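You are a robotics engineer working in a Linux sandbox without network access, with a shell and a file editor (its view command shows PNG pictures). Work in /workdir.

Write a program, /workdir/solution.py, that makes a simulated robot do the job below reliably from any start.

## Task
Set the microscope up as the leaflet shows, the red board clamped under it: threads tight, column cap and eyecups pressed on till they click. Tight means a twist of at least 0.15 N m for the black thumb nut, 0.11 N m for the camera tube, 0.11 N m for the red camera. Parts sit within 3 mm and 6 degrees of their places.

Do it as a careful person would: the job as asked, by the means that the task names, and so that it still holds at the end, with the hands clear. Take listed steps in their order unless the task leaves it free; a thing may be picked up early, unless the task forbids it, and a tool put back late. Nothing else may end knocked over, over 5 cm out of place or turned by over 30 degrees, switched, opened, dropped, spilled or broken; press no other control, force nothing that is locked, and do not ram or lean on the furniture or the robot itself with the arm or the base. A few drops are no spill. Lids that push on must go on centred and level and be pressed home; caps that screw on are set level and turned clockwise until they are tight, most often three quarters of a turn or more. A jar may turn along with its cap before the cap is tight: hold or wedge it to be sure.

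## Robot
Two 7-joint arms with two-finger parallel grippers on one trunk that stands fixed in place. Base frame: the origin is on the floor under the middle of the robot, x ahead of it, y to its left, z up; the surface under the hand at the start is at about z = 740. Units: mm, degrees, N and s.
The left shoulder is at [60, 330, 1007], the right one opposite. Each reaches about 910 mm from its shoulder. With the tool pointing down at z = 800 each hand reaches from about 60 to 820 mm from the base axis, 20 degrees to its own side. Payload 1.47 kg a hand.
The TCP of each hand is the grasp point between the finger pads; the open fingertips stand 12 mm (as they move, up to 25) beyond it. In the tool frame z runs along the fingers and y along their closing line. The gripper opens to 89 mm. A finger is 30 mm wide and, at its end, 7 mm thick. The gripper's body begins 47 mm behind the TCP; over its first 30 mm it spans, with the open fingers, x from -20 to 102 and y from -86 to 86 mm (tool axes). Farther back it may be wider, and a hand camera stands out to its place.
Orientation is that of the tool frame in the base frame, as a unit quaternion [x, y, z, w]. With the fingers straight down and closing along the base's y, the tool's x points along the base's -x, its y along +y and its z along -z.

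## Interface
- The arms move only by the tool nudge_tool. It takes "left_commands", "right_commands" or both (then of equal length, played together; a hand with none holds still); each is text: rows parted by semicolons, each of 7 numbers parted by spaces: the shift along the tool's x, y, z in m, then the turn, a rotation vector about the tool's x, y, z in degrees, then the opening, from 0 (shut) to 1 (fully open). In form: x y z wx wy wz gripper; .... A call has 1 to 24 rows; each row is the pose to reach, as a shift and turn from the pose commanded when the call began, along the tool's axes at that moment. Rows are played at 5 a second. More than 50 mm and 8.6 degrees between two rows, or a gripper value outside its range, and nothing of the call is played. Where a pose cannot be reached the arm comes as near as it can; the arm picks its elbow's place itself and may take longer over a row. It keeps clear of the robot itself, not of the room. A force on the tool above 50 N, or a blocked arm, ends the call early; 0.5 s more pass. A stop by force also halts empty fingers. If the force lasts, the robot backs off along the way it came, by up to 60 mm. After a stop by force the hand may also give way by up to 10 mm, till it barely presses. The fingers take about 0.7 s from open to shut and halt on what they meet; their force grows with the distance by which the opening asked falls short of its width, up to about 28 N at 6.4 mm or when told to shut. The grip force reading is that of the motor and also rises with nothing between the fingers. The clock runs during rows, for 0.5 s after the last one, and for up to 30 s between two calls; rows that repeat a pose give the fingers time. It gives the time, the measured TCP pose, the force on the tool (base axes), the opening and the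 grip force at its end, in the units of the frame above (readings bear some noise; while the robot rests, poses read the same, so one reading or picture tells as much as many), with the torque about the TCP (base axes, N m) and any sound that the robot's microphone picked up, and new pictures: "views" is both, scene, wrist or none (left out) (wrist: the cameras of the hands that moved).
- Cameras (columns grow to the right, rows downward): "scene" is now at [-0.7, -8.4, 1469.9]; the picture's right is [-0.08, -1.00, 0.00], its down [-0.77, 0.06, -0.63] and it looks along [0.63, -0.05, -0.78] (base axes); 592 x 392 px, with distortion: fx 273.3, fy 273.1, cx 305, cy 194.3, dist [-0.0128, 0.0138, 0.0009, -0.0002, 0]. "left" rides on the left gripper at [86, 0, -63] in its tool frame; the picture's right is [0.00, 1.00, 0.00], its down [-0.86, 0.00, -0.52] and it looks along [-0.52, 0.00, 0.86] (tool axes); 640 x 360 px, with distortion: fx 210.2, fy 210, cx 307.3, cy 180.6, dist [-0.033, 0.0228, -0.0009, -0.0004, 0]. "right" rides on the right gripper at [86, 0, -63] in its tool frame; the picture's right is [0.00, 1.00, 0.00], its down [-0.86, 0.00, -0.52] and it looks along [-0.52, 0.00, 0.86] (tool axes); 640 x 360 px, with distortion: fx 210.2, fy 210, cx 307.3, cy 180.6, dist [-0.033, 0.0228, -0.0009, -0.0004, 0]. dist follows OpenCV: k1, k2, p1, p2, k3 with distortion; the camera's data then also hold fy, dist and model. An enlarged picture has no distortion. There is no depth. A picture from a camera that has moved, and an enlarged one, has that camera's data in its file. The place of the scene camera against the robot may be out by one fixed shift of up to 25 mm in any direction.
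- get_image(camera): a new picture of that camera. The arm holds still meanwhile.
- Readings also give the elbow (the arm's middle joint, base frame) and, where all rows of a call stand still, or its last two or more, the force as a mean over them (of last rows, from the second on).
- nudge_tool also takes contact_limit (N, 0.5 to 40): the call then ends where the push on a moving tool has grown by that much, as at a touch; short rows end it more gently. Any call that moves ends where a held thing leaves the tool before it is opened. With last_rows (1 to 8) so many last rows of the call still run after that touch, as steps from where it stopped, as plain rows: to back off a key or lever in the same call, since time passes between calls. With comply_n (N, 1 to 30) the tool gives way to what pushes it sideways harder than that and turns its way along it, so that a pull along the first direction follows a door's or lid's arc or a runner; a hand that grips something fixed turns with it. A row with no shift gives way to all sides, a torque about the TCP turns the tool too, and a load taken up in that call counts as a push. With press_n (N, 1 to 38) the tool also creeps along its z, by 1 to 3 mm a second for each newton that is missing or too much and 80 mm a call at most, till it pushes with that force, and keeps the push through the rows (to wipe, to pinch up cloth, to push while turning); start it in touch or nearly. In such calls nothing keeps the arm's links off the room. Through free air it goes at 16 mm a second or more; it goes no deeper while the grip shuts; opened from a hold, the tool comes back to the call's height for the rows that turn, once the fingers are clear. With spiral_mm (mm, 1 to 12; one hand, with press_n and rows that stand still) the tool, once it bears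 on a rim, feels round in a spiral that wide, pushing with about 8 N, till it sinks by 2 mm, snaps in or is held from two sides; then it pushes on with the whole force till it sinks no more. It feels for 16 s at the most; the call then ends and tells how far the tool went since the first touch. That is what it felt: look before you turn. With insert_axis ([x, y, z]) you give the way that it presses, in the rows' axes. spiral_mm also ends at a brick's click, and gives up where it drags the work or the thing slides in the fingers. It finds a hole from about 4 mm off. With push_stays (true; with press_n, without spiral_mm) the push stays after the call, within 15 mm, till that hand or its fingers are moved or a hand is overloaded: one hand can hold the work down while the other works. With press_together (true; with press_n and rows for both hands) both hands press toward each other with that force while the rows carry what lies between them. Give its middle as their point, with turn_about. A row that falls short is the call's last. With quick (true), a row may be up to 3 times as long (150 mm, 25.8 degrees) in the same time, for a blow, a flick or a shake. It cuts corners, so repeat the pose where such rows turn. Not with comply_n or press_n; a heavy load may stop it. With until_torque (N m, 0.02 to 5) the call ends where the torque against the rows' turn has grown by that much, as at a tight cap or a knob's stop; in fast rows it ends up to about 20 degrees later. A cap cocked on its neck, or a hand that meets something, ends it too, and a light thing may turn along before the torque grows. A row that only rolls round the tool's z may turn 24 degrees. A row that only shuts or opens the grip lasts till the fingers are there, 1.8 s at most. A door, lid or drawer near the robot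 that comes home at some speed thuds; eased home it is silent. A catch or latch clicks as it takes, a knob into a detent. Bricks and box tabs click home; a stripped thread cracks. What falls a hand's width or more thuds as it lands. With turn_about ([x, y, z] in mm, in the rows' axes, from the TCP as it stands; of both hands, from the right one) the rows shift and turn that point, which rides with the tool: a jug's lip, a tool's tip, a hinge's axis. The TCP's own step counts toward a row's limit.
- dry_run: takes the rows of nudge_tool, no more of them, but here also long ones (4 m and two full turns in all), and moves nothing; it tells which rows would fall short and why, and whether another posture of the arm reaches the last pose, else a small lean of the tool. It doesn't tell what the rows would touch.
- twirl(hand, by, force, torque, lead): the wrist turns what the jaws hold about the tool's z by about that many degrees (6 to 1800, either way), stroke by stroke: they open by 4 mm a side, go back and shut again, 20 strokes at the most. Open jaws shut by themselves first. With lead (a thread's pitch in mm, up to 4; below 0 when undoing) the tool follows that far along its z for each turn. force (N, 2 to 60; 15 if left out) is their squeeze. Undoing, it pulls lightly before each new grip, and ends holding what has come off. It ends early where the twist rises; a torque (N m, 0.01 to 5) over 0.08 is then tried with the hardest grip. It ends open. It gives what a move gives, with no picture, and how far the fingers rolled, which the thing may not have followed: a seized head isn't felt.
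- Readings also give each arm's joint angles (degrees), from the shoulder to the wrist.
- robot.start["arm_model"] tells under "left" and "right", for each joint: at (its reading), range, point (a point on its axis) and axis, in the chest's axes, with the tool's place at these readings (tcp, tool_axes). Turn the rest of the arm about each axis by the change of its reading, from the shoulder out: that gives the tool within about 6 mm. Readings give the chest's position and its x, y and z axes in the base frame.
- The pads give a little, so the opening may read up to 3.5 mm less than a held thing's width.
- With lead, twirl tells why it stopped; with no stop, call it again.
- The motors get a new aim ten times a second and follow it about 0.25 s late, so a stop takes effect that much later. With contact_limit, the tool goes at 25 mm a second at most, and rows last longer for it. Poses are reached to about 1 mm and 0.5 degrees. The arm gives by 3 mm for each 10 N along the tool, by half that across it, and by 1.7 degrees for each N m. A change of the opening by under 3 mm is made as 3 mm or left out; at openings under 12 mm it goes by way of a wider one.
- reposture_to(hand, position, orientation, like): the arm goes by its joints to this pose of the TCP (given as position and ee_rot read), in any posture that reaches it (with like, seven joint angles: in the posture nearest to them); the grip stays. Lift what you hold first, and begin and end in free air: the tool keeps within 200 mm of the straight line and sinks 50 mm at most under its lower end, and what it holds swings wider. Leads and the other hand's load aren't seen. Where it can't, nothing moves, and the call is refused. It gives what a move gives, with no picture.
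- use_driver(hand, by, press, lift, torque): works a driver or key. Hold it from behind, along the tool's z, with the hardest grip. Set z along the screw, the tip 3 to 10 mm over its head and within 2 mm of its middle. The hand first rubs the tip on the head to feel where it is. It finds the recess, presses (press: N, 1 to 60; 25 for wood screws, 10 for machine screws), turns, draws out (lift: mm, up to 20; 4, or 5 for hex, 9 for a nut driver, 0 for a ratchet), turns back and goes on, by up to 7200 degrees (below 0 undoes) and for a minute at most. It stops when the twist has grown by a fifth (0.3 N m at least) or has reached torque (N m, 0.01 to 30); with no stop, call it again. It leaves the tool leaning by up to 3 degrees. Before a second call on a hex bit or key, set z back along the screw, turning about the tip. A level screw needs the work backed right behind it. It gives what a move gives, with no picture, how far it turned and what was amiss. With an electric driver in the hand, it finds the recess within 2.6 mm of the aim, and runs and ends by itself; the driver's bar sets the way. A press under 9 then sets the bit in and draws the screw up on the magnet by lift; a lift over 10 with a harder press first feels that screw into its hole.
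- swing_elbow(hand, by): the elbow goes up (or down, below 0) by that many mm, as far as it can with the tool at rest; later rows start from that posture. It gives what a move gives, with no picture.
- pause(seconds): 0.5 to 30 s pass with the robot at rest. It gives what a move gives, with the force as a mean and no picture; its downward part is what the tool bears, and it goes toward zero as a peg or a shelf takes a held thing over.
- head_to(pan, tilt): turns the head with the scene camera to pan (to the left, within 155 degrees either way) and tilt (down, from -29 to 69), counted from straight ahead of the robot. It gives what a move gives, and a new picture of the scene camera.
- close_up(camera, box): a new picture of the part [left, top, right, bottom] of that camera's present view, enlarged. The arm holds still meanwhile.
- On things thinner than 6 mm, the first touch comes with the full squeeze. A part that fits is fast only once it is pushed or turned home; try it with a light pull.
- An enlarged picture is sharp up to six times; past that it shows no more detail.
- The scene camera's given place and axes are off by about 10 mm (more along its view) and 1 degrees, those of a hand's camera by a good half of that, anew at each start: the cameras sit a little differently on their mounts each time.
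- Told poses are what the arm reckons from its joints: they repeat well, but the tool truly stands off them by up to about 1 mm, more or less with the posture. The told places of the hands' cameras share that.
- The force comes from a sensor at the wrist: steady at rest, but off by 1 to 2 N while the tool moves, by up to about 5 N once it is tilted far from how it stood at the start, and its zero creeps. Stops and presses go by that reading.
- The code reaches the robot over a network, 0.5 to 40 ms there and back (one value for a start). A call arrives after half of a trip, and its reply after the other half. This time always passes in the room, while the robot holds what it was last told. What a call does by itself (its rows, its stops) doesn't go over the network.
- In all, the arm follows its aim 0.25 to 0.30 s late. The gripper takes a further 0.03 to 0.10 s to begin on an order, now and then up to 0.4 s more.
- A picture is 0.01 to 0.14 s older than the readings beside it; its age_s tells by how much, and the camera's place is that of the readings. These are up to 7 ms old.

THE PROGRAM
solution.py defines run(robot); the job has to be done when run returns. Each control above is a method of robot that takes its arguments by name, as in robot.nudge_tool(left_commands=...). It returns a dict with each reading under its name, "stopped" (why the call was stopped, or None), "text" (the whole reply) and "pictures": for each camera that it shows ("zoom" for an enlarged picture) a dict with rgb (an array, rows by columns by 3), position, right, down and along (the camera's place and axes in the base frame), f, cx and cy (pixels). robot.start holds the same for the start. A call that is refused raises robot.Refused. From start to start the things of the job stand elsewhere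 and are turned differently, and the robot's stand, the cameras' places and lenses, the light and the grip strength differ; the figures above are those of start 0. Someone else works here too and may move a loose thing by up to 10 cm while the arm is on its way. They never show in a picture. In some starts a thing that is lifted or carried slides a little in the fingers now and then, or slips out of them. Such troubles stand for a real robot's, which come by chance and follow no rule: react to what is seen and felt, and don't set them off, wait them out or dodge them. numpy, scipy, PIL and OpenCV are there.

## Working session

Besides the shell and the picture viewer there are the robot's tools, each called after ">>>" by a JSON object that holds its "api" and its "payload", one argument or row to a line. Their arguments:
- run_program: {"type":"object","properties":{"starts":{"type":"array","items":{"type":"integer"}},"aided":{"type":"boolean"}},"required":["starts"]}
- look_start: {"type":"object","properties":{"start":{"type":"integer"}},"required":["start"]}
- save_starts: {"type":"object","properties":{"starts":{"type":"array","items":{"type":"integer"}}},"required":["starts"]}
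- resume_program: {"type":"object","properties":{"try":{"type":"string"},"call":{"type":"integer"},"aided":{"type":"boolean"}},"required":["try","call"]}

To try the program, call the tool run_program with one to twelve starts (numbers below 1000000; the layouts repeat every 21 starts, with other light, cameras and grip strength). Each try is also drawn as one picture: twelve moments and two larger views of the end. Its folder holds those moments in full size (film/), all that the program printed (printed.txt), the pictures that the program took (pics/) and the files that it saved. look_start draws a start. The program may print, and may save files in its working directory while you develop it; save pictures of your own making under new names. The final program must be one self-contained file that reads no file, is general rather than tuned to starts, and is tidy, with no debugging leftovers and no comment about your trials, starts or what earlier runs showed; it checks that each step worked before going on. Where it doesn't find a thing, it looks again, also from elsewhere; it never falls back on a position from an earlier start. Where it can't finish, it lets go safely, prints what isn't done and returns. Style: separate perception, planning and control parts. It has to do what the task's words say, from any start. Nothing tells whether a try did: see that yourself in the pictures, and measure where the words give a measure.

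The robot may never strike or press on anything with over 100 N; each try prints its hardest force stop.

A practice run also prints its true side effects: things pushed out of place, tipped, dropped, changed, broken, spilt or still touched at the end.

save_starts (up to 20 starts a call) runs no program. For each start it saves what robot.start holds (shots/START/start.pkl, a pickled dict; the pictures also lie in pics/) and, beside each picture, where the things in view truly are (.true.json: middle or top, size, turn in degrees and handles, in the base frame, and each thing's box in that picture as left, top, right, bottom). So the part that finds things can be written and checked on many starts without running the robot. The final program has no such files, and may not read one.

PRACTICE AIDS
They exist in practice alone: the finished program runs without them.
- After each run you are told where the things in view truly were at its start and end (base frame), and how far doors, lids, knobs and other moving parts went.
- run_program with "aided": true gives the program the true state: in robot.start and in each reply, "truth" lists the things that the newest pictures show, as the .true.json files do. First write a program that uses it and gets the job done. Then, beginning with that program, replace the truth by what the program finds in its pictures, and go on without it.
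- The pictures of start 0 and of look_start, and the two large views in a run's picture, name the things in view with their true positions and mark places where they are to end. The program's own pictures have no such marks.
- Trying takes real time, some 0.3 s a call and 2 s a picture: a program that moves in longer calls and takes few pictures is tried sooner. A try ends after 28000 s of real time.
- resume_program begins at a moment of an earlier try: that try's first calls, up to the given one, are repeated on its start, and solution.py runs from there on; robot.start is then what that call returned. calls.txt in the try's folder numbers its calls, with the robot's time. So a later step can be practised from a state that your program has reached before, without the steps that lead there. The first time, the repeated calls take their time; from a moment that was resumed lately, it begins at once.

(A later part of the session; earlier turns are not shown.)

```bash
cd /workdir/src; wc -l *; cat 10_geometry.py 20_parts.py
```

```text
   290 10_geometry.py
   216 20_parts.py
   232 30_views.py
   382 40_search.py
   154 45_scene.py
   730 50_plan.py
   247 60_control.py
   334 70_job.py
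  2585 total
from contextlib import suppress
from copy import copy
from dataclasses import dataclass, field, replace
from functools import cached_property, lru_cache
from itertools import product

import cv2
import numpy as np
from scipy.spatial import ConvexHull, cKDTree
from scipy.spatial.transform import Rotation

# =====================================================================================
# Geometry
# =====================================================================================

X, Y, Z = np.eye(3)


def unit(v):
    v = np.asarray(v, float)
    return v / np.maximum(np.linalg.norm(v, axis=-1, keepdims=True), 1e-9)


def pose(position=(0, 0, 0), rotation=None):
    matrix = np.eye(4)
    matrix[:3, 3] = position
    if rotation is not None:
        matrix[:3, :3] = rotation
    return matrix


def shift(x=0.0, y=0.0, z=0.0):
    return pose((x, y, z))


def turn(axis, degrees):
    return pose(rotation=Rotation.from_rotvec(unit(axis) * degrees, degrees=True).as_matrix())


def inverse(frame):
    return np.linalg.inv(frame)


def carry(frame, points):
    """The points, given in the frame, in the axes that the frame is given in."""
    return np.asarray(points, float) @ frame[:3, :3].T + frame[:3, 3]


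def twist_of(frame):
    """Shift (mm) and rotation vector (degrees) of a frame."""
    return np.r_[frame[:3, 3], Rotation.from_matrix(frame[:3, :3]).as_rotvec(degrees=True)]


def frame_of(twist):
    return pose(twist[:3], Rotation.from_rotvec(twist[3:], degrees=True).as_matrix())


def gap(first, second):
    """Distance and angle between two frames."""
    twist = twist_of(inverse(first) @ second)
    return np.linalg.norm(twist[:3]), np.linalg.norm(twist[3:])


def angle_between(a, b):
    return np.degrees(np.arccos(np.clip(unit(a) @ unit(b), -1, 1)))


def heading(vector):
    return np.degrees(np.arctan2(vector[1], vector[0]))


def moved(frame, offset):
    """The frame shifted along the base's axes."""
    return pose(offset) @ frame


def level_with(frame, model):
    """The frame shifted along the model's z to the model's height."""
    return moved(frame, model[:3, 2] * ((model - frame)[:3, 3] @ model[:3, 2]))


def blend(first, second, share):
    return first @ frame_of(twist_of(inverse(first) @ second) * share)


def aligned(frame, direction):
    """The frame turned the shortest way so that its z points along the direction."""
    axis = np.cross(frame[:3, 2], direction) + 1e-6 * frame[:3, 1]
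    swing = turn(axis, angle_between(frame[:3, 2], direction))
    return pose(frame[:3, 3], swing[:3, :3] @ frame[:3, :3])


def inside(outline, points):
    """How far each point lies inside the convex outline, seen from above."""
    sides = ConvexHull(outline[:, :2]).equations
    return -(points[..., :2] @ sides[:, :2].T + sides[:, 2]).max(axis=-1)


@dataclass
class Solid:
    """A prism along its z whose section is a rectangle with round corners."""
    paint: str
    half: tuple
    low: float
    high: float
    corner: float = 0.0
    fillet: float = 0.0
    bore: float = 0.0
    flare: float = 0.0
    frame: np.ndarray = field(default_factory=pose)
    round_bore: bool = False
    crisp: bool = True

    def outline(self, half, corner, spacing):
        """Points and outward normals all round a section."""
        points, normals = [], []
        for quarter in range(4):
            out, side = turn(Z, 90 * quarter)[:3, :2].T
            reach, width = half[quarter % 2], half[1 - quarter % 2] - corner
            count = int(round(2 * width / spacing))
            for along in (np.arange(count) + 0.5) / max(count, 1) * 2 - 1:
                points.append(out * reach + side * width * along)
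                normals.append(out)
            count = int(round(corner * np.pi / 2 / spacing))
            for angle in (np.arange(count) + 0.5) / max(count, 1) * np.pi / 2:
                normals.append(out * np.cos(angle) + side * np.sin(angle))
                points.append(out * (reach - corner) + side * width + corner * normals[-1])
        return np.reshape(points, (-1, 3)), np.reshape(normals, (-1, 3))

    def edges(self, spacing):
        """Rows of point, normals of the two faces that meet there, radius, and whether it is a dark outer edge."""
        dark = self.paint == 'dark'
        rows = []
        for level, up, grown in ((self.low, -1, 0.0), (self.high, 1, self.flare)):
            half = np.add(self.half, grown)
            for point, out in zip(*self.outline(half, max(self.corner + grown, 0), spacing)):
                inset = point + Z * level - self.fillet * (out + up * Z)
                rows.append([*inset, *out, *(up * Z), self.fillet, dark])
            if self.bore:
                bore = self.bore + grown
                for point, out in zip(*self.outline((bore, bore), bore * self.round_bore, spacing)):
                    rows.append([*(point + Z * level), *-out, *(up * Z), 0.0, False])
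        count = int(round((self.high - self.low - 2 * self.fillet) / spacing))
        for sx, sy, step in product((1, -1), (1, -1), range(count)):
            share = (step + 0.5) / count
            level = self.low + self.fillet + share * (self.high - self.low - 2 * self.fillet)
            x, y = np.subtract(self.half, self.corner) * (sx, sy)
            rows.append([x, y, level, *(sx * X), *(sy * Y), self.corner + self.flare * share, dark])
        return self.placed(np.reshape(rows, (-1, 11)), 2)

    def skin(self, spacing):
        """Rows of point and outward normal, spread evenly over the surface."""
        rows = []
        count = int(round((self.high - self.low) / spacing))
        for share in (np.arange(count) + 0.5) / max(count, 1):
            level, grown = Z * (self.low + share * (self.high - self.low)), self.flare * share
            points, out = self.outline(np.add(self.half, grown), max(self.corner + grown, 0), spacing)
            rows.append(np.c_[points + level, out])
            if self.bore:
                bore = self.bore + grown
                points, out = self.outline((bore, bore), bore * self.round_bore, spacing)
                rows.append(np.c_[points + level, -out])
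        for level, up, grown in ((self.low, -1, 0.0), (self.high, 1, self.flare)):
            counts = [max(1, int(round(2 * (h + grown) / spacing))) for h in self.half]
            axes = [((np.arange(n) + 0.5) / n * 2 - 1) * (h + grown) for n, h in zip(counts, self.half)]
            rows.append([[x, y, level, 0, 0, up] for x, y in product(*axes)])
        return self.placed(np.vstack(rows), 1)

    def corners(self):
        """Points whose convex hull is that of the solid."""
        ways = unit([(np.cos(angle), np.sin(angle), 0) for angle in np.radians(np.arange(7.5, 360, 15))])
        middles = np.sign(ways) * (*np.subtract(self.half, self.corner), 0)
        if not self.corner:
            ways = np.sign(ways)
        rims = [middles + ways * (self.corner + grown) + Z * level
                for level, grown in ((self.low, 0), (self.high, self.flare))]
        return carry(self.frame, np.unique(np.vstack(rims), axis=0))

    def placed(self, rows, directions):
        rows[:, :3] = carry(self.frame, rows[:, :3])
        for k in range(3, 3 + 3 * directions, 3):
            rows[:, k:k + 3] = rows[:, k:k + 3] @ self.frame[:3, :3].T
        return rows


def block(paint, length, width, low, high, x=0.0, y=0.0, frame=None, **more):
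    frame = shift(x, y) if frame is None else frame
    return Solid(paint, (length / 2, width / 2), low, high, frame=frame, **more)


def drum(paint, diameter, low, high, **more):
    return block(paint, diameter, diameter, low, high, corner=diameter / 2, round_bore=True, **more)


class Shape:
    """A union of solids, with its distance field, its edges and its surface."""

    def __init__(self, solids, spacing=3.0):
        self.solids, self.spacing = solids, spacing
        into = np.array([inverse(s.frame @ shift(z=(s.low + s.high) / 2)) for s in solids], np.float32)
        self.axes, self.origins = into[:, :3, :3].transpose(1, 0, 2), into[:, :3, 3].T
        self.sizes = np.array([(*s.half, (s.high - s.low) / 2, s.corner, s.fillet, s.bore, s.flare, s.round_bore)
                               for s in solids], np.float32).T

    def distance(self, points):
        """Signed distance of each point from the surface."""
        points = np.asarray(points, np.float32)
        x, y, z = (points @ self.axes[k].T + self.origins[k] for k in range(3))
        half_x, half_y, half_z, corner, fillet, bore, flare, round_bore = self.sizes
        grown = flare * np.clip(z / (2 * half_z) + 0.5, 0, 1)
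        x, y = np.abs(x), np.abs(y)
        wall = self.beyond(x - half_x + corner, y - half_y + corner) - corner - grown
        outer = self.beyond(wall + fillet, np.abs(z) - half_z + fillet) - fillet
        hole = bore + grown - np.where(round_bore, np.sqrt(x * x + y * y), np.maximum(x, y))
        return np.where(bore > 0, np.maximum(outer, hole), outer).min(axis=-1)

    @staticmethod
    def beyond(a, b):
        return np.sqrt(np.maximum(a, 0) ** 2 + np.maximum(b, 0) ** 2) + np.minimum(np.maximum(a, b), 0)

    @cached_property
    def edges(self):
        return np.vstack([s.edges(self.spacing) for s in self.solids if s.crisp])

    @cached_property
    def skin(self):
        """Points, normals and paints of the outer surface."""
        rows = [s.skin(self.spacing) for s in self.solids]
        paints = np.repeat([s.paint for s in self.solids], [len(r) for r in rows])
        points, normals = np.hsplit(np.vstack(rows), 2)
        outer = (self.distance(points + 0.4 * normals) > 0.2) & (self.distance(points) < 1.0)
        return points[outer], normals[outer], paints[outer]

    @cached_property
    def centre(self):
        return (self.skin[0].min(axis=0) + self.skin[0].max(axis=0)) / 2

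    @cached_property
    def radius(self):
        return np.linalg.norm(self.skin[0] - self.centre, axis=1).max() + self.spacing / 2

    @cached_property
    def hull(self):
        points = np.vstack([solid.corners() for solid in self.solids])
        return points[ConvexHull(points).vertices]

    def stable_ups(self):
        """The directions, in its own frame, that point up when it lies on a face of its hull."""
        grid = np.random.default_rng(0).uniform(self.hull.min(axis=0), self.hull.max(axis=0), (20000, 3))
        middle = grid[self.distance(grid) < 0].mean(axis=0)
        hull = ConvexHull(self.hull, qhull_options='QJ')
        for corners, out in zip(self.hull[hull.simplices], hull.equations[:, :3]):
            level = inverse(aligned(pose(), out))
            area = np.linalg.norm(np.cross(*(corners[1:] - corners[0]))) / 2
            if area > 4 and inside(carry(level, corners), carry(level, middle)) > -0.8:
                yield -out

    def hides(self, points, eye):
        """Which of the points the shape hides from the eye, all in its own frame."""
        rays = unit(eye - points)
        nearest = np.einsum('ij,ij->i', self.centre - points, rays)
        miss = np.linalg.norm(points + rays * nearest[:, None] - self.centre, axis=1)
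        end = np.minimum(nearest + self.radius, np.linalg.norm(eye - points, axis=1))
        way = np.maximum(nearest - self.radius, 0.5)
        hidden = np.zeros(len(points), bool)
        going = np.flatnonzero((miss < self.radius) & (way < end))
        while len(going):
            room = self.distance(points[going] + rays[going] * way[going, None])
            hidden[going] = room < 0
            way[going] += np.maximum(room, 0.8 + 0.06 * way[going].clip(max=30))
            going = going[(room >= 0) & (way[going] < end[going])]
        return hidden


@dataclass(eq=False)
class Body:
    """A shape at a place."""
    shape: Shape
    frame: np.ndarray

    @property
    def centre(self):
        return carry(self.frame, self.shape.centre)

    def distance(self, points):
        return self.shape.distance(carry(inverse(self.frame), points))

    def hides(self, points, eye):
        into = inverse(self.frame)
        return self.shape.hides(carry(into, points), carry(into, eye))
# =====================================================================================
# The things: shapes in mm, each with its origin under its axis and x toward the column
# =====================================================================================

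TABLE = 740.0
TOPS = TABLE + np.array([0, 6, 13, 20])
SIDES = (1, -1)
CORNERS = list(product(SIDES, SIDES))

DECK, COLUMN_X, COLUMN_TOP, SOCKET_Y, STUD_Y = 20.0, 97.0, 216.0, 96.0, 44.0
PORT = shift(17.4, 0, 62)
MOUTHS = [shift(-46.7, 31 * side, 81.7) @ turn(Y, -30) for side in SIDES]

BASE = Shape([
    block('pale', 190, 240, 3.5, DECK, x=35, corner=16),
    block('pale', 48, 48, DECK, 27, x=COLUMN_X),
    block('pale', 42, 42, 27, 30, x=COLUMN_X),
    block('metal', 26, 26, 30, COLUMN_TOP, x=COLUMN_X, fillet=1),
    *(solid for a, b in CORNERS for solid in (
        block('dark', 3, 16, DECK, 24.7, x=29 * a, y=56.5 * b),
        block('dark', 16, 3, DECK, 24.7, x=18.5 * a, y=67 * b),
        block('dark', 3.4, 25, DECK, 35.7, x=14.7 * b, y=SOCKET_Y * a),
        block('dark', 25, 3.4, DECK, 35.7, y=SOCKET_Y * a + 14.7 * b)))], spacing=4)
HOLDER = Shape([
    block('blue', 52, 128, 0, 14, fillet=0.8),
    *(drum('metal', 6, 14, 35, y=STUD_Y * a, fillet=1) for a in SIDES),
    *(block('blue', 2, 9, 14, 20.3, x=9.5 * a, y=56 * b) for a, b in CORNERS)])
BOARD = Shape([
    block('red', 34, 62, 0, 1.8, corner=3),
    block('dark', 14, 14, 1.8, 3.2, y=13),
    block('metal', 22, 22, 1.8, 4, y=-9, corner=1.5)], spacing=2)
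CLAMP = Shape([
    block('metal', 16, 34, 0, 8, fillet=0.8, bore=4, round_bore=True),
    drum('dark', 8, 1, 7, crisp=False)], spacing=2)
NUT = Shape([drum('dark', 14, 0, 4, bore=4), drum('dark', 24, 4, 13, bore=3.2, fillet=0.8)], spacing=2)
SLEEVE = Shape([block('dark', 38, 38, 0, 110, bore=15.3, fillet=0.4), block('dark', 33, 33, 2.2, 107.8, bore=13.5)])
ARM = Shape([
    block('pale', 52, 52, 0, 60, bore=15.2, fillet=0.6),
    block('pale', 38, 40.5, 9, 31, x=-45, fillet=0.6),
    drum('dark', 74, 12.4, 31, x=-COLUMN_X, bore=27.4, fillet=0.6),
    *(drum('dark', 34, 26.7, 40.6, frame=shift(-41, 0, 16.4) @ turn(X, 90 * a), fillet=1.2) for a in SIDES),
    *(block('pale', 11, 3.8, 31, 39, x=-54.6, y=9.2 * a) for a in SIDES)])
CAP = Shape([
    block('dark', 34, 34, 0, 14, bore=13.2),
    block('dark', 30, 30, 11, 14, crisp=False),
    block('dark', 34, 34, 14, 16, flare=-2)], spacing=2)
ZOOM = Shape([
    drum('dark', 47.5, 0, 9.4, fillet=0.8),
    drum('pale', 54, 9.4, 49, fillet=3),
    drum('pale', 65.5, 49, 54, fillet=0.8),
    drum('dark', 56.4, 54, 86),
    block('pale', 46, 46, 86, 107.5, bore=18.8, fillet=0.3),
    block('red', 16, 9.4, 49, 53, x=38, fillet=0.5)])
HEAD = Shape([
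    block('pale', 34, 34, 0, 19, x=2.6, fillet=1),
    block('pale', 61, 54, 19, 58, x=9, corner=6, fillet=6),
    block('pale', 31, 98, 22, 37, x=-27.3, corner=7, fillet=7),
    drum('dark', 30, -4, 0, frame=PORT),
    drum('metal', 20, 0, 7, frame=PORT, fillet=1.2),
    *(drum('dark', 30, -24.4, 0, frame=mouth, bore=12.5) for mouth in MOUTHS),
    *(drum('pale', 34.4, -44.4, -24.4, frame=mouth, fillet=1) for mouth in MOUTHS)])
EYEPIECE = Shape([
    drum('metal', 23, 0, 20, fillet=1.2),
    drum('dark', 30, 20, 24.4),
    drum('pale', 30, 24.4, 26.4),
    drum('dark', 30, 26.4, 42, fillet=0.5),
    drum('dark', 24, 42, 47.8, fillet=1.4),
    drum('glass', 17, 47.8, 48)], spacing=2)
EYECUP = Shape([drum('dark', 31, 0, 14, flare=2.5, bore=13)], spacing=2)
TUBE = Shape([drum('dark', 29, 0, 35, fillet=0.6), drum('metal', 20, 35, 41.5, fillet=1.2)], spacing=2)
CAMERA = Shape([
    drum('metal', 30, 0, 7.3),
    block('red', 41.6, 41.6, 7.3, 43),
    block('red', 46, 41.6, 9.5, 40.8),
    block('red', 41.6, 46, 9.5, 40.8)])
LAMP = Shape([
    block('mirror', 24, 24, 0, 38, corner=0.5),
    drum('dark', 6.6, 38, 75),
    drum('dark', 6.6, 0, 20, frame=shift(z=75) @ turn(Y, 45), crisp=False),
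    drum('dark', 18, -10, 10, frame=shift(25, 0, 80) @ turn(Y, 124), fillet=2)], spacing=2)

TRAY = Shape([block('grey', 137, 290, 0, 6), *(drum('grey', 5, 6, 15, x=-34, y=y) for y in (63, 119))], spacing=4)
NEST = Shape([
    block('grey', 128, 108, 0, 6),
    block('dark', 36, 36, 6, 6.5, x=22, crisp=False),
    *(block('grey', 8.7, 35, 6, 23, frame=shift(22) @ turn(Z, side) @ shift(22)) for side in range(0, 360, 90))],
    spacing=4)
REST = Shape([block('grey', 190, 95, 0, 6), block('grey', 30, 77, 6, 19, x=-46)], spacing=4)
LEAFLET = Shape([
    block('print', 3, 414, 0, 315, frame=turn(Y, 19)),
    block('print', 120, 414, 0, 150, frame=turn(Y, 19) @ shift(61.5), crisp=False)], spacing=6)


@dataclass(eq=False)
class Kind:
    """It is the same in as many turns as its symmetry tells; in as many as its guises, but for one painted mark.

    It mostly lies at one of its tilts, and at one of its perches over the table.
    """
    name: str
    shape: Shape
    symmetry: int = 1
    loose: bool = True
    perches: tuple = (3,)
    tilts: tuple = (0,)
    reversible: bool = False
    soft: bool = False
    mark: str = None
    guises: int = 1

    ROUND = 24

    @property
    def turns(self):
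        """The turns about z that leave it looking the same."""
        return [turn(Z, 360 * k / self.symmetry) for k in range(self.symmetry)]

    @cached_property
    def rests(self):
        """Its stable attitudes on a level top, upright first, as frames under its centre."""
        ups = [Z]
        for up in self.shape.stable_ups() if self.loose else ():
            if min(angle_between(one, other) for one in self.alike(up) for other in ups) > 20:
                ups.append(up)
        tipped = [inverse(aligned(pose(), up)) for up in ups]
        lowest = [carry(tip, self.shape.hull)[:, 2].min() if self.loose else 0.0 for tip in tipped]
        middle = self.shape.skin[0].mean(axis=0)
        return [shift(*-carry(tip, middle)[:2], -low) @ tip for tip, low in zip(tipped, lowest)]

    @cached_property
    def ups(self):
        """All the directions, in its own frame, that point up in a stable attitude."""
        return np.array([up for rest in self.rests for up in self.alike(rest[2, :3])])

    def alike(self, direction):
        return [carry(spin, direction * (1, side, side)) for spin in self.turns for side in SIDES[:1 + self.reversible]]

    def levelled(self, frame):
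        """The frame turned about the thing's middle into the nearest stable attitude."""
        up, middle = frame[:3, :3] @ self.ups[(self.ups @ frame[2, :3]).argmax()], pose(carry(frame, self.shape.centre))
        return middle @ inverse(aligned(pose(), up)) @ inverse(middle) @ frame

    def unrest(self, frame):
        """By how many degrees it is out of the nearest stable attitude."""
        return gap(frame, self.levelled(frame))[1]

    def righted(self, frame):
        """The same place: with z up if the thing is the same upside down, and with y level if it is round."""
        if self.reversible and frame[2, 2] < 0:
            frame = frame @ pose(self.shape.centre) @ turn(X, 180) @ pose(-self.shape.centre)
        return frame @ turn(Z, heading(frame[2])) if self.symmetry == self.ROUND else frame

    def oddness(self, frame):
        """By how many degrees its tilt differs from the ways in which it mostly lies."""
        return np.abs(np.subtract(self.tilts, angle_between(frame[:3, 2], Z))).min()

    def nearest(self, frame, model):
        """The frame for the same place that is most like the model."""
        if self.reversible and frame[:3, 2] @ model[:3, 2] < 0:
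            frame = frame @ pose(self.shape.centre) @ turn(X, 180) @ pose(-self.shape.centre)
        if self.symmetry == self.ROUND:
            return frame @ turn(Z, heading(model[:3, 0] @ frame[:3, :3]))
        return min((frame @ spin for spin in self.turns), key=lambda like: gap(like, model)[1])

    def apart(self, first, second):
        """Distance and angle between two of its places, whichever way it is turned."""
        distance = np.linalg.norm(carry(first, self.shape.centre) - carry(second, self.shape.centre))
        if self.symmetry == self.ROUND:
            return distance, angle_between(first[:3, 2], second[:3, 2])
        return distance, min(gap(first @ spin, second)[1] for spin in self.turns)


class Thing(Body):
    def __init__(self, kind, frame):
        super().__init__(kind.shape, frame)
        self.kind = kind


KINDS = {kind.name: kind for kind in [
    Kind('base', BASE, loose=False),
    Kind('leaflet', LEAFLET, loose=False),
    Kind('tray', TRAY, loose=False),
    Kind('nest', NEST, loose=False),
    Kind('rest', REST, loose=False),
    Kind('holder', HOLDER, 2),
    Kind('board', BOARD, perches=(2, 13), mark='dark', guises=2),
    Kind('clamp', CLAMP, 2, perches=(2, 13), reversible=True),
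    Kind('nut', NUT, Kind.ROUND),
    Kind('sleeve', SLEEVE, 4, reversible=True),
    Kind('arm', ARM),
    Kind('cap', CAP, 4),
    Kind('zoom', ZOOM, mark='red', guises=4),
    Kind('head', HEAD, tilts=(0, 34)),
    Kind('eyepiece', EYEPIECE, Kind.ROUND),
    Kind('eyecup', EYECUP, Kind.ROUND, soft=True),
    Kind('tube', TUBE, Kind.ROUND, tilts=(0, 90)),
    Kind('camera', CAMERA, 4),
    Kind('lamp', LAMP)]}

HAND_CAMERA = shift(86.17, 0, -62.26) @ turn(Y, -31.13) @ turn(Z, 90)
WIDEST = 88.8


def fingertip(width):
    """How far the fingertips stand beyond the TCP at this opening."""
    return np.sqrt(55 ** 2 - (width / 2 - 8.93) ** 2) - 29.74


def finger_solids(width):
    solids = []
    for side in SIDES:
        pad = shift(0, side * width / 2, fingertip(width)) @ turn(X, -90 * side)
        solids += [block('dark', 29.3, 38, 0, 1.95, frame=pad @ shift(y=20.1 * side), corner=3),
                   block('dark', 32, 40, 1.95, 6.9, frame=pad @ shift(y=20 * side), corner=3.9),
                   block('dark', 17.9, 36, 6.9, 11.7, frame=pad @ shift(y=25.4 * side), corner=4)]
    return solids
```

```bash
cd /workdir/src; cat 30_views.py 45_scene.py
```

```text
# =====================================================================================
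# Perception: pictures, and the fit of a shape's edges to them
# =====================================================================================

class Camera:
    """A hand's camera. Its offset (base axes) and its mount correct the place that it is told to have."""

    SIZE = np.array([640, 360])

    def __init__(self, picture, tool):
        self.focal, self.middle = picture['f'], np.array([picture['cx'], picture['cy']])
        self.offset = (tool @ HAND_CAMERA)[:3, 3] - picture['position']
        self.mount, self.table_colour = pose(), None

    def box_round(self, points):
        """The part of its picture that shows these points of the tool's frame."""
        local = carry(inverse(HAND_CAMERA @ self.mount), points)
        pixels = (self.middle + self.focal * local[:, :2] / np.maximum(local[:, 2:], 20)).clip(0, self.SIZE)
        half = np.clip((np.ptp(pixels, axis=0) / self.SIZE).max(), 1 / 6, 0.9) * self.SIZE / 2
        middle = ((pixels.min(axis=0) + pixels.max(axis=0)) / 2).clip(half, self.SIZE - half)
        return [*(middle - half), *(middle + half)]


@lru_cache(maxsize=50)
def fingers_at(width):
    return Shape(finger_solids(width), 2.0)


class View:
    """An enlarged picture from a hand whose fingers, at this opening, cover a part of it."""

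    def __init__(self, picture, camera, width):
        self.rgb, self.camera, self.mount = picture['rgb'], camera, camera.mount
        self.focal, self.middle = picture['f'], np.array([picture['cx'], picture['cy']])
        axes = np.array([picture['right'], picture['down'], picture['along']], float).T
        self.told = pose(picture['position'] + camera.offset, Rotation.from_matrix(axes).as_matrix())
        self.tool = self.told @ inverse(HAND_CAMERA)
        self.size, self.cover = np.array(self.rgb.shape[1::-1]), [Body(fingers_at(width), self.tool)]

    def uncovered(self):
        view = copy(self)
        view.cover = []
        return view

    @property
    def frame(self):
        return self.told @ self.mount

    @property
    def eye(self):
        return self.frame[:3, 3]

    def project(self, points):
        local = carry(inverse(self.frame), points)
        return self.middle + self.focal * local[..., :2] / np.maximum(local[..., 2:], 1.0)

    def rays(self, pixels):
        local = np.c_[(pixels - self.middle) / self.focal, np.ones(len(pixels))]
        return local @ self.frame[:3, :3].T

    def holds(self, pixels, border=2):
        return np.all((pixels >= border) & (pixels <= self.size - 1 - border), axis=-1)

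    def pixel_size(self, point):
        return carry(inverse(self.frame), point)[..., 2] / self.focal

    @cached_property
    def slopes(self):
        tone = cv2.GaussianBlur(np.sqrt(self.rgb.astype(np.float32) + 6), (0, 0), 0.9)
        red, green, blue = cv2.split(tone)
        tone = cv2.merge([(red + green + blue) / 3, 0.8 * (red - blue), 0.8 * (red - green)])
        return [cv2.Sobel(tone, cv2.CV_32F, dx, 1 - dx, scale=1 / 8) for dx in (1, 0)]

    def steps_across(self, pixels, normals, reach):
        """Offset and strength of the colour step at each pixel along each normal, and the rise in brightness."""
        offsets = np.arange(-reach - 1, reach + 2, dtype=np.float32)
        tangents = normals[:, ::-1] * (-1, 1)
        slopes = [0, 0]
        for side, axis in product((-1.5, 0, 1.5), (0, 1)):
            at = ((pixels + side * tangents)[:, None] + offsets[:, None] * normals[:, None]).astype(np.float32)
            slopes[axis] += cv2.remap(self.slopes[axis], at, None, cv2.INTER_LINEAR) / 3
        rise, along = (slopes[0] * d[:, :1, None] + slopes[1] * d[:, 1:, None] for d in (normals, tangents))
        across, along = np.linalg.norm(rise, axis=2), np.linalg.norm(along, axis=2)
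        before, here, after = across[:, :-2], across[:, 1:-1], across[:, 2:]
        strength = np.where((here >= before) & (here > after), here - 1.5 * along[:, 1:-1], 0).clip(min=0)
        exact = offsets[1:-1] + 0.5 * (before - after) / np.minimum(before - 2 * here + after, -1e-6)
        return exact, strength, rise[:, 1:-1, 0]


def visible_edges(body, view, others=()):
    """Indices, places, tangents and outward normals of the edge points in view, and which are contours."""
    rows = body.shape.edges
    point, first, second, radius = rows[:, :3], rows[:, 3:6], rows[:, 6:9], rows[:, 9]
    sight = unit(carry(inverse(body.frame), view.eye) - point)
    facing = np.array([np.sum(first * sight, axis=1), np.sum(second * sight, axis=1)])
    contour = facing[0] * facing[1] < 0
    crease = (facing.min(axis=0) > 0.15) & (radius < 1.6)
    mix = np.where(contour, np.abs(facing[::-1]), 1.0)
    out = unit(first * mix[0][:, None] + second * mix[1][:, None])
    tangent = np.cross(first, second)
    local = point + radius[:, None] * out
    keep = np.flatnonzero((contour | crease) & (np.abs(np.sum(tangent * sight, axis=1)) < 0.93))
    keep = keep[view.holds(view.project(carry(body.frame, local[keep])), 4)]
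    clear = local + 0.5 * out
    keep = keep[body.shape.distance(clear[keep]) > 0.02]
    for other in (body, *others, *view.cover):
        keep = keep[~other.hides(carry(body.frame, clear[keep]), view.eye)]
    return keep, local[keep], tangent[keep], out[keep], contour[keep]


class EdgeMatch:
    """The colour steps of one view that lie near a body's visible edges."""

    FAINT, CLEAR = 0.035, 0.25

    def __init__(self, body, view, reach, others=()):
        self.body, self.view = body, view
        self.index, self.local, tangents, outward, self.contour = visible_edges(body, view, others)
        self.scale = view.pixel_size(body.centre)
        if not len(self.local):
            return
        self.pixels, along, out = (view.project(carry(body.frame, self.local + 0.2 * way))
                                   for way in (0, tangents, outward))
        self.normals = unit(along - self.pixels)[:, ::-1] * (1, -1)
        self.normals[np.sum(self.normals * (out - self.pixels), axis=1) < 0] *= -1
        offsets, strength, rise = view.steps_across(self.pixels, self.normals, int(np.clip(reach / self.scale, 3, 60)))
        dark = body.shape.edges[self.index, 10:] > 0
        strength[dark & np.where(self.contour[:, None], rise < -0.15, np.abs(rise) > 0.6)] = 0
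        best = np.argsort(-strength, axis=1)[:, :5]
        self.offsets, strength = (np.take_along_axis(a, best, 1) for a in (offsets, strength))
        self.trust = np.clip((strength - self.FAINT) / (self.CLEAR - self.FAINT), 0, 1) ** 0.5

    def misfit(self, tolerance):
        """Offset (pixels) of the likeliest step from each edge point as it now projects, and its weight."""
        went = np.einsum('ij,ij->i', self.view.project(carry(self.body.frame, self.local)) - self.pixels, self.normals)
        offsets = self.offsets - went[:, None]
        weights = self.trust * np.exp(-0.5 * (offsets / max(tolerance / self.scale, 0.7)) ** 2)
        best = weights.argmax(axis=1)[:, None]
        return np.take_along_axis(offsets, best, 1)[:, 0], np.take_along_axis(weights, best, 1)[:, 0]

    def agreement(self, went, tolerance):
        """How many edge points would lie on steps, for each row of distances (pixels) that they might go."""
        misses = (self.offsets - went[..., None]).astype(np.float32) / np.float32(max(tolerance / self.scale, 0.7))
        return (self.trust * np.exp(-0.5 * misses ** 2)).max(axis=2).sum(axis=1)

    def leverage(self, frame):
        """Pixels that each edge point moves for a unit twist of the body about the frame."""
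        camera = self.view.frame
        points = carry(self.body.frame, self.local)
        seen = carry(inverse(camera), points)
        lean = -np.einsum('ij,ij->i', self.normals, seen[:, :2]) / seen[:, 2]
        pull = np.c_[self.normals, lean] * self.view.focal / seen[:, 2:] @ camera[:3, :3].T @ frame[:3, :3]
        return np.c_[pull, np.radians(np.cross(carry(inverse(frame), points), pull))]


COARSE_TO_FINE = ((6.0, 2.5), (3.0, 1.2), (1.6, 0.6), (1.0, 0.3))


class Unknown:
    """A frame that a fit may change: it is expected to stay within a spread (mm, degrees) about a pivot."""

    def __init__(self, spread, pivot):
        self.weight, self.pivot, self.went = 1 / np.square(spread), pivot, np.zeros(6)


class FreeBody(Unknown):
    def __init__(self, bodies, spread, pivot=None):
        super().__init__(spread, pose(bodies[0].centre) if pivot is None else pivot)
        self.bodies = bodies

    def leverage(self, match):
        return match.leverage(self.pivot) * (match.body in self.bodies)

    def move(self, twist):
        for body in self.bodies:
            body.frame = self.pivot @ frame_of(twist) @ inverse(self.pivot) @ body.frame
        self.pivot = moved(self.pivot, self.pivot[:3, :3] @ twist[:3])


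class FreeMount(Unknown):
    def __init__(self, mount):
        super().__init__((5, 5, 5, 0.4, 0.4, 0.4), mount)
        self.went = twist_of(mount)

    def leverage(self, match):
        return -match.leverage(match.view.frame) * (match.view.mount is self.pivot)

    def move(self, twist):
        self.pivot[:] = self.pivot @ frame_of(twist)


def edge_matches(sightings, reach, others):
    shown = list({body: None for body, _ in sightings}) + list(others)
    matches = [EdgeMatch(body, view, reach, [other for other in shown if other is not body]) for body, view in sightings]
    return [match for match in matches if len(match.local)]


def fit_edges(sightings, unknowns, others=(), stages=COARSE_TO_FINE):
    """Changes the unknowns till the edges of each (body, view) lie on colour steps; gives the share that do."""
    weight = np.concatenate([unknown.weight for unknown in unknowns])
    support = []
    for reach, tolerance in stages:
        matches = edge_matches(sightings, reach, others)
        for _ in range(3):
            normal, support = np.diag(weight), []
            pull = -weight * np.concatenate([unknown.went for unknown in unknowns])
            for match in matches:
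                offsets, trust = match.misfit(tolerance)
                leverage = np.hstack([unknown.leverage(match) for unknown in unknowns])
                weighted = leverage.T * trust / (4 * max(tolerance / match.scale, 1) ** 2)
                normal, pull = normal + weighted @ leverage, pull + weighted @ offsets
                support += list(trust)
            for unknown, twist in zip(unknowns, np.linalg.solve(normal, pull).reshape(-1, 6)):
                unknown.move(twist)
                unknown.went += twist
    return np.sum(support) / max(len(support), 20)


def scout_edges(bodies, views, spread, others, pivot=None):
    """Like fit_edges for bodies that move as one, but first tries many places, so as not to take a wrong edge."""
    sightings, free = list(product(bodies, views)), FreeBody(bodies, spread, pivot)
    matches, chance = edge_matches(sightings, 3 * max(spread[:3]), others), np.random.default_rng(0)
    best = np.zeros((1, 6))
    for share, tolerance, count in ((1, 1.0, 700), (0.35, 0.7, 14), (0.15, 0.5, 10), (0.07, 0.35, 6)):
        tries = np.r_[best, best.repeat(count, axis=0) + chance.normal(size=(len(best) * count, 6)) * share * spread]
        score = sum(match.agreement(tries @ free.leverage(match).T, tolerance) for match in matches)
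        best = tries[np.argsort(-(score + 1) * (1 - 0.01 * np.square(tries) @ free.weight))[:30]]
    free.move(best[0])
    free.went += best[0]
    return fit_edges(sightings, [free], others, COARSE_TO_FINE[2:] + COARSE_TO_FINE[3:])


# =====================================================================================
# Perception: what is known of the table, kept up to date by close looks
# =====================================================================================

FIXTURES = [kind for kind in KINDS.values() if not kind.loose]


class Scene:
    def __init__(self):
        self.things, self.placed, self.sighted, self.outline = [], {}, set(), None

    def others(self, *things):
        return [thing for thing in self.things if thing not in things]

    def loose(self, kind):
        return [thing for thing in self.things if thing.kind is kind and thing not in self.placed.values()]

    def evidence(self, views, explained):
        evidence = [Evidence(view, self.outline) for view in views]
        for item, body in product(evidence, explained):
            item.explain(body)
        return evidence

    def find_fixtures(self, views, finger_views):
        """Finds the table and what stands fixed on it, and with their help how the cameras sit."""
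        cameras = {view.camera for view in views}
        for camera in cameras:
            camera.table_colour = table_colour_of([view for view in views if view.camera is camera])
            calibrate_mount([view for view in finger_views if view.camera is camera])
        self.outline = table_outline(self.evidence(views, ()))
        evidence = self.evidence(views, ())
        self.things = [guess.thing for guess in find_things(FIXTURES, evidence, self.outline)]
        for leaflet in self.loose(KINDS['leaflet']):
            slid = [Guess(Thing(leaflet.kind, leaflet.frame @ shift(y=slide))) for slide in range(-96, 97, 12)]
            leaflet.frame = best_of(slid, self.evidence(views, self.others(leaflet)), self.others(leaflet)).thing.frame
        self.placed = {thing.kind.name: thing for thing in self.things if thing.kind.name == 'base'}
        flat = [thing for thing in self.things if thing.kind.name != 'leaflet']
        sightings = [(thing, view) for thing in flat for view in views_of(thing, evidence, len(views))]
        sightings += [(view.cover[0], view.uncovered()) for view in finger_views]
        unknowns = [FreeMount(camera.mount) for camera in cameras]
        unknowns += [FreeBody([thing], (8, 8, 0.5, 0.1, 0.1, 3)) for thing in flat]
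        fit_edges(sightings, unknowns, stages=COARSE_TO_FINE + COARSE_TO_FINE[-1:])

    def find_loose(self, kinds, views):
        """Keeps the loose things that are still where they were and seeks the rest; tells whether all are sure."""
        fixed = [thing for thing in self.things if not thing.kind.loose or thing in self.placed.values()]
        evidence, missing, kept, unsure = self.evidence(views, fixed), list(kinds), [], []
        for thing in self.others(*fixed):
            guess = best_of([Guess(Thing(thing.kind, thing.frame))], evidence, self.others(thing))
            still = thing.kind.apart(thing.frame, guess.thing.frame)[0] < 4
            if still and guess.support * guess.poise > Guess.SURE and guess.share > 0.1:
                kept.append(thing)
                missing.remove(thing.kind)
            else:
                unsure.append(replace(guess, thing=thing))
        for item, thing in product(evidence, kept):
            item.explain(thing)
        found = find_things(missing, evidence, self.outline, fixed + kept)
        for guess in found:
            self.settle(guess.thing, guess.thing.centre + Z)
        elsewhere = [old for old in unsure if all(
            new.thing.kind is not old.thing.kind or old.thing.kind.apart(old.thing.frame, new.thing.frame)[0] > 12
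            for new in found)]
        ranked = [(guess.support, guess.thing) for guess in found]
        ranked += [(max(old.support * old.poise, Guess.SURE * (old.thing in self.sighted)), old.thing) for old in elsewhere]
        doubts = 0
        for support, thing in sorted(ranked, key=lambda item: -item[0]):
            if thing.kind in missing:
                missing.remove(thing.kind)
                kept.append(thing)
                doubts += support < Guess.SURE
        self.things = fixed + kept
        return not missing and not doubts

    def settle(self, thing, eye):
        """Takes a thing that is seen nearly in a stable attitude, or nearly on a top, to be so; gives its slack."""
        slack = np.array([1.5, 1.5, 1.5, 2, 2, 2.0])
        if thing.kind.unrest(thing.frame) < 3:
            thing.frame, slack[3:5] = thing.kind.levelled(thing.frame), 0.01
        corners = carry(thing.frame, thing.shape.hull)
        foot = corners[corners[:, 2] < corners[:, 2].min() + 0.3].mean(axis=0)
        fixtures = [other for other in self.things if not other.kind.loose]
        tops = [top for top in TOPS if all(other.distance([[*foot[:2], top + 4]])[0] > -1.5 for other in fixtures)]
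        rise = min((top - corners[:, 2].min() for top in tops), key=abs, default=np.inf)
        if -3.5 < rise < 6:
            sight = unit(eye - thing.centre)
            thing.frame, slack[2] = moved(thing.frame, sight * rise / max(sight[2], 0.5)), 0.05
        return slack

    def refit(self, thing, views):
        """Fits a lying thing to close views; tells whether it is there."""
        def worth(guess):
            return guess.support * guess.poise

        kind, others, guesses = thing.kind, self.others(thing), []
        evidence = self.evidence(views, others)
        for frame in [thing.frame, kind.levelled(thing.frame)][:1 + (kind.unrest(thing.frame) > 1.5)]:
            trial = Thing(kind, frame)
            support = scout_edges([trial], views, np.array([2.5, 2.5, 1.5, 1.5, 1.5, 3]), others)
            guesses.append(Guess(trial, support=support).weigh(evidence).prop(others))
        guess = max(guesses, key=worth)
        if worth(guess) < Guess.CLEAR:
            rivals = variants(kind, thing.frame, evidence, True)
            best_of(rivals, evidence, others)
            guess = max([guess, *(rival for rival in rivals if worth(rival) > 1.15 * worth(guess))], key=worth)
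        if guess.support < (Guess.FAIR if guess.share > 0.02 else Guess.CLEAR):
            return False
        thing.frame = kind.righted(guess.thing.frame)
        scout_edges([thing], views[-1:], self.settle(thing, views[-1].eye), others)
        self.sighted.add(thing)
        return True

    def refit_held(self, thing, view):
        """Fits a thing between the pads, where it can only have turned or slid, far only downward; tells if it is seen."""
        tool, others, expected, best = view.tool, self.others(thing), thing.frame, 0.0
        down = unit(tool[:3, 1] * tool[2, 1] - Z)
        stages = [(1, 0), (2.5, 0), (1, 2), *((2, slide) for slide in range(8, 29, 5))]
        for scale, slide in stages[:2 if thing.kind.soft else None]:
            trial = Thing(thing.kind, moved(expected, slide * down))
            if slide == 2:
                evidence = self.evidence([view], others)
                trial.frame = climb(trial.shape, trial.frame, evidence, (4, 0, 4, 0, 8, 0), axes=tool[:3, :3])
            spread = np.array([2 * scale, 0.3, scale, 0.3, 2 * scale, 0.3])
            support = scout_edges([trial], [view], spread, others, tool)
            if support > max(1.25 * best, Guess.CLEAR if slide else Guess.LIKELY):
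                best, thing.frame = support, trial.frame
            if best > Guess.CLEAR:
                break
        return best > 0

    def refit_stand(self, views):
        """Fits what has been set up so far, as a whole; tells whether it is there."""
        stand = list(self.placed.values())
        base = stand[0].frame
        upright = shift(*base[:2, 3], TABLE) @ turn(Z, heading(base[:3, 0])) @ inverse(base)
        expected, best = [upright @ thing.frame for thing in stand], 0.0
        for scale in (1, 3, 8):
            trials = [Thing(thing.kind, frame) for thing, frame in zip(stand, expected)]
            spread = np.array([2 * scale, 2 * scale, 0.1, 0.02, 0.02, 0.7 * scale])
            support = scout_edges(trials, views, spread, self.others(*stand))
            if support > max(1.2 * best, Guess.LIKELY):
                best = support
                for thing, trial in zip(stand, trials):
                    thing.frame = trial.frame
            if best > Guess.SURE:
                break
        return best > 0

    def refit_placed(self, things, views, play):
        """Fits a thing on the microscope, with those that it bears, within its play (mm; across, along its z)."""
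        spread = np.array([play[0], play[0], play[1], 1.2 * play[0], 1.2 * play[0], 1.5 * play[0]])
        return scout_edges(things, views, spread, self.others(*things), things[0].frame @ pose(things[0].shape.centre))
```

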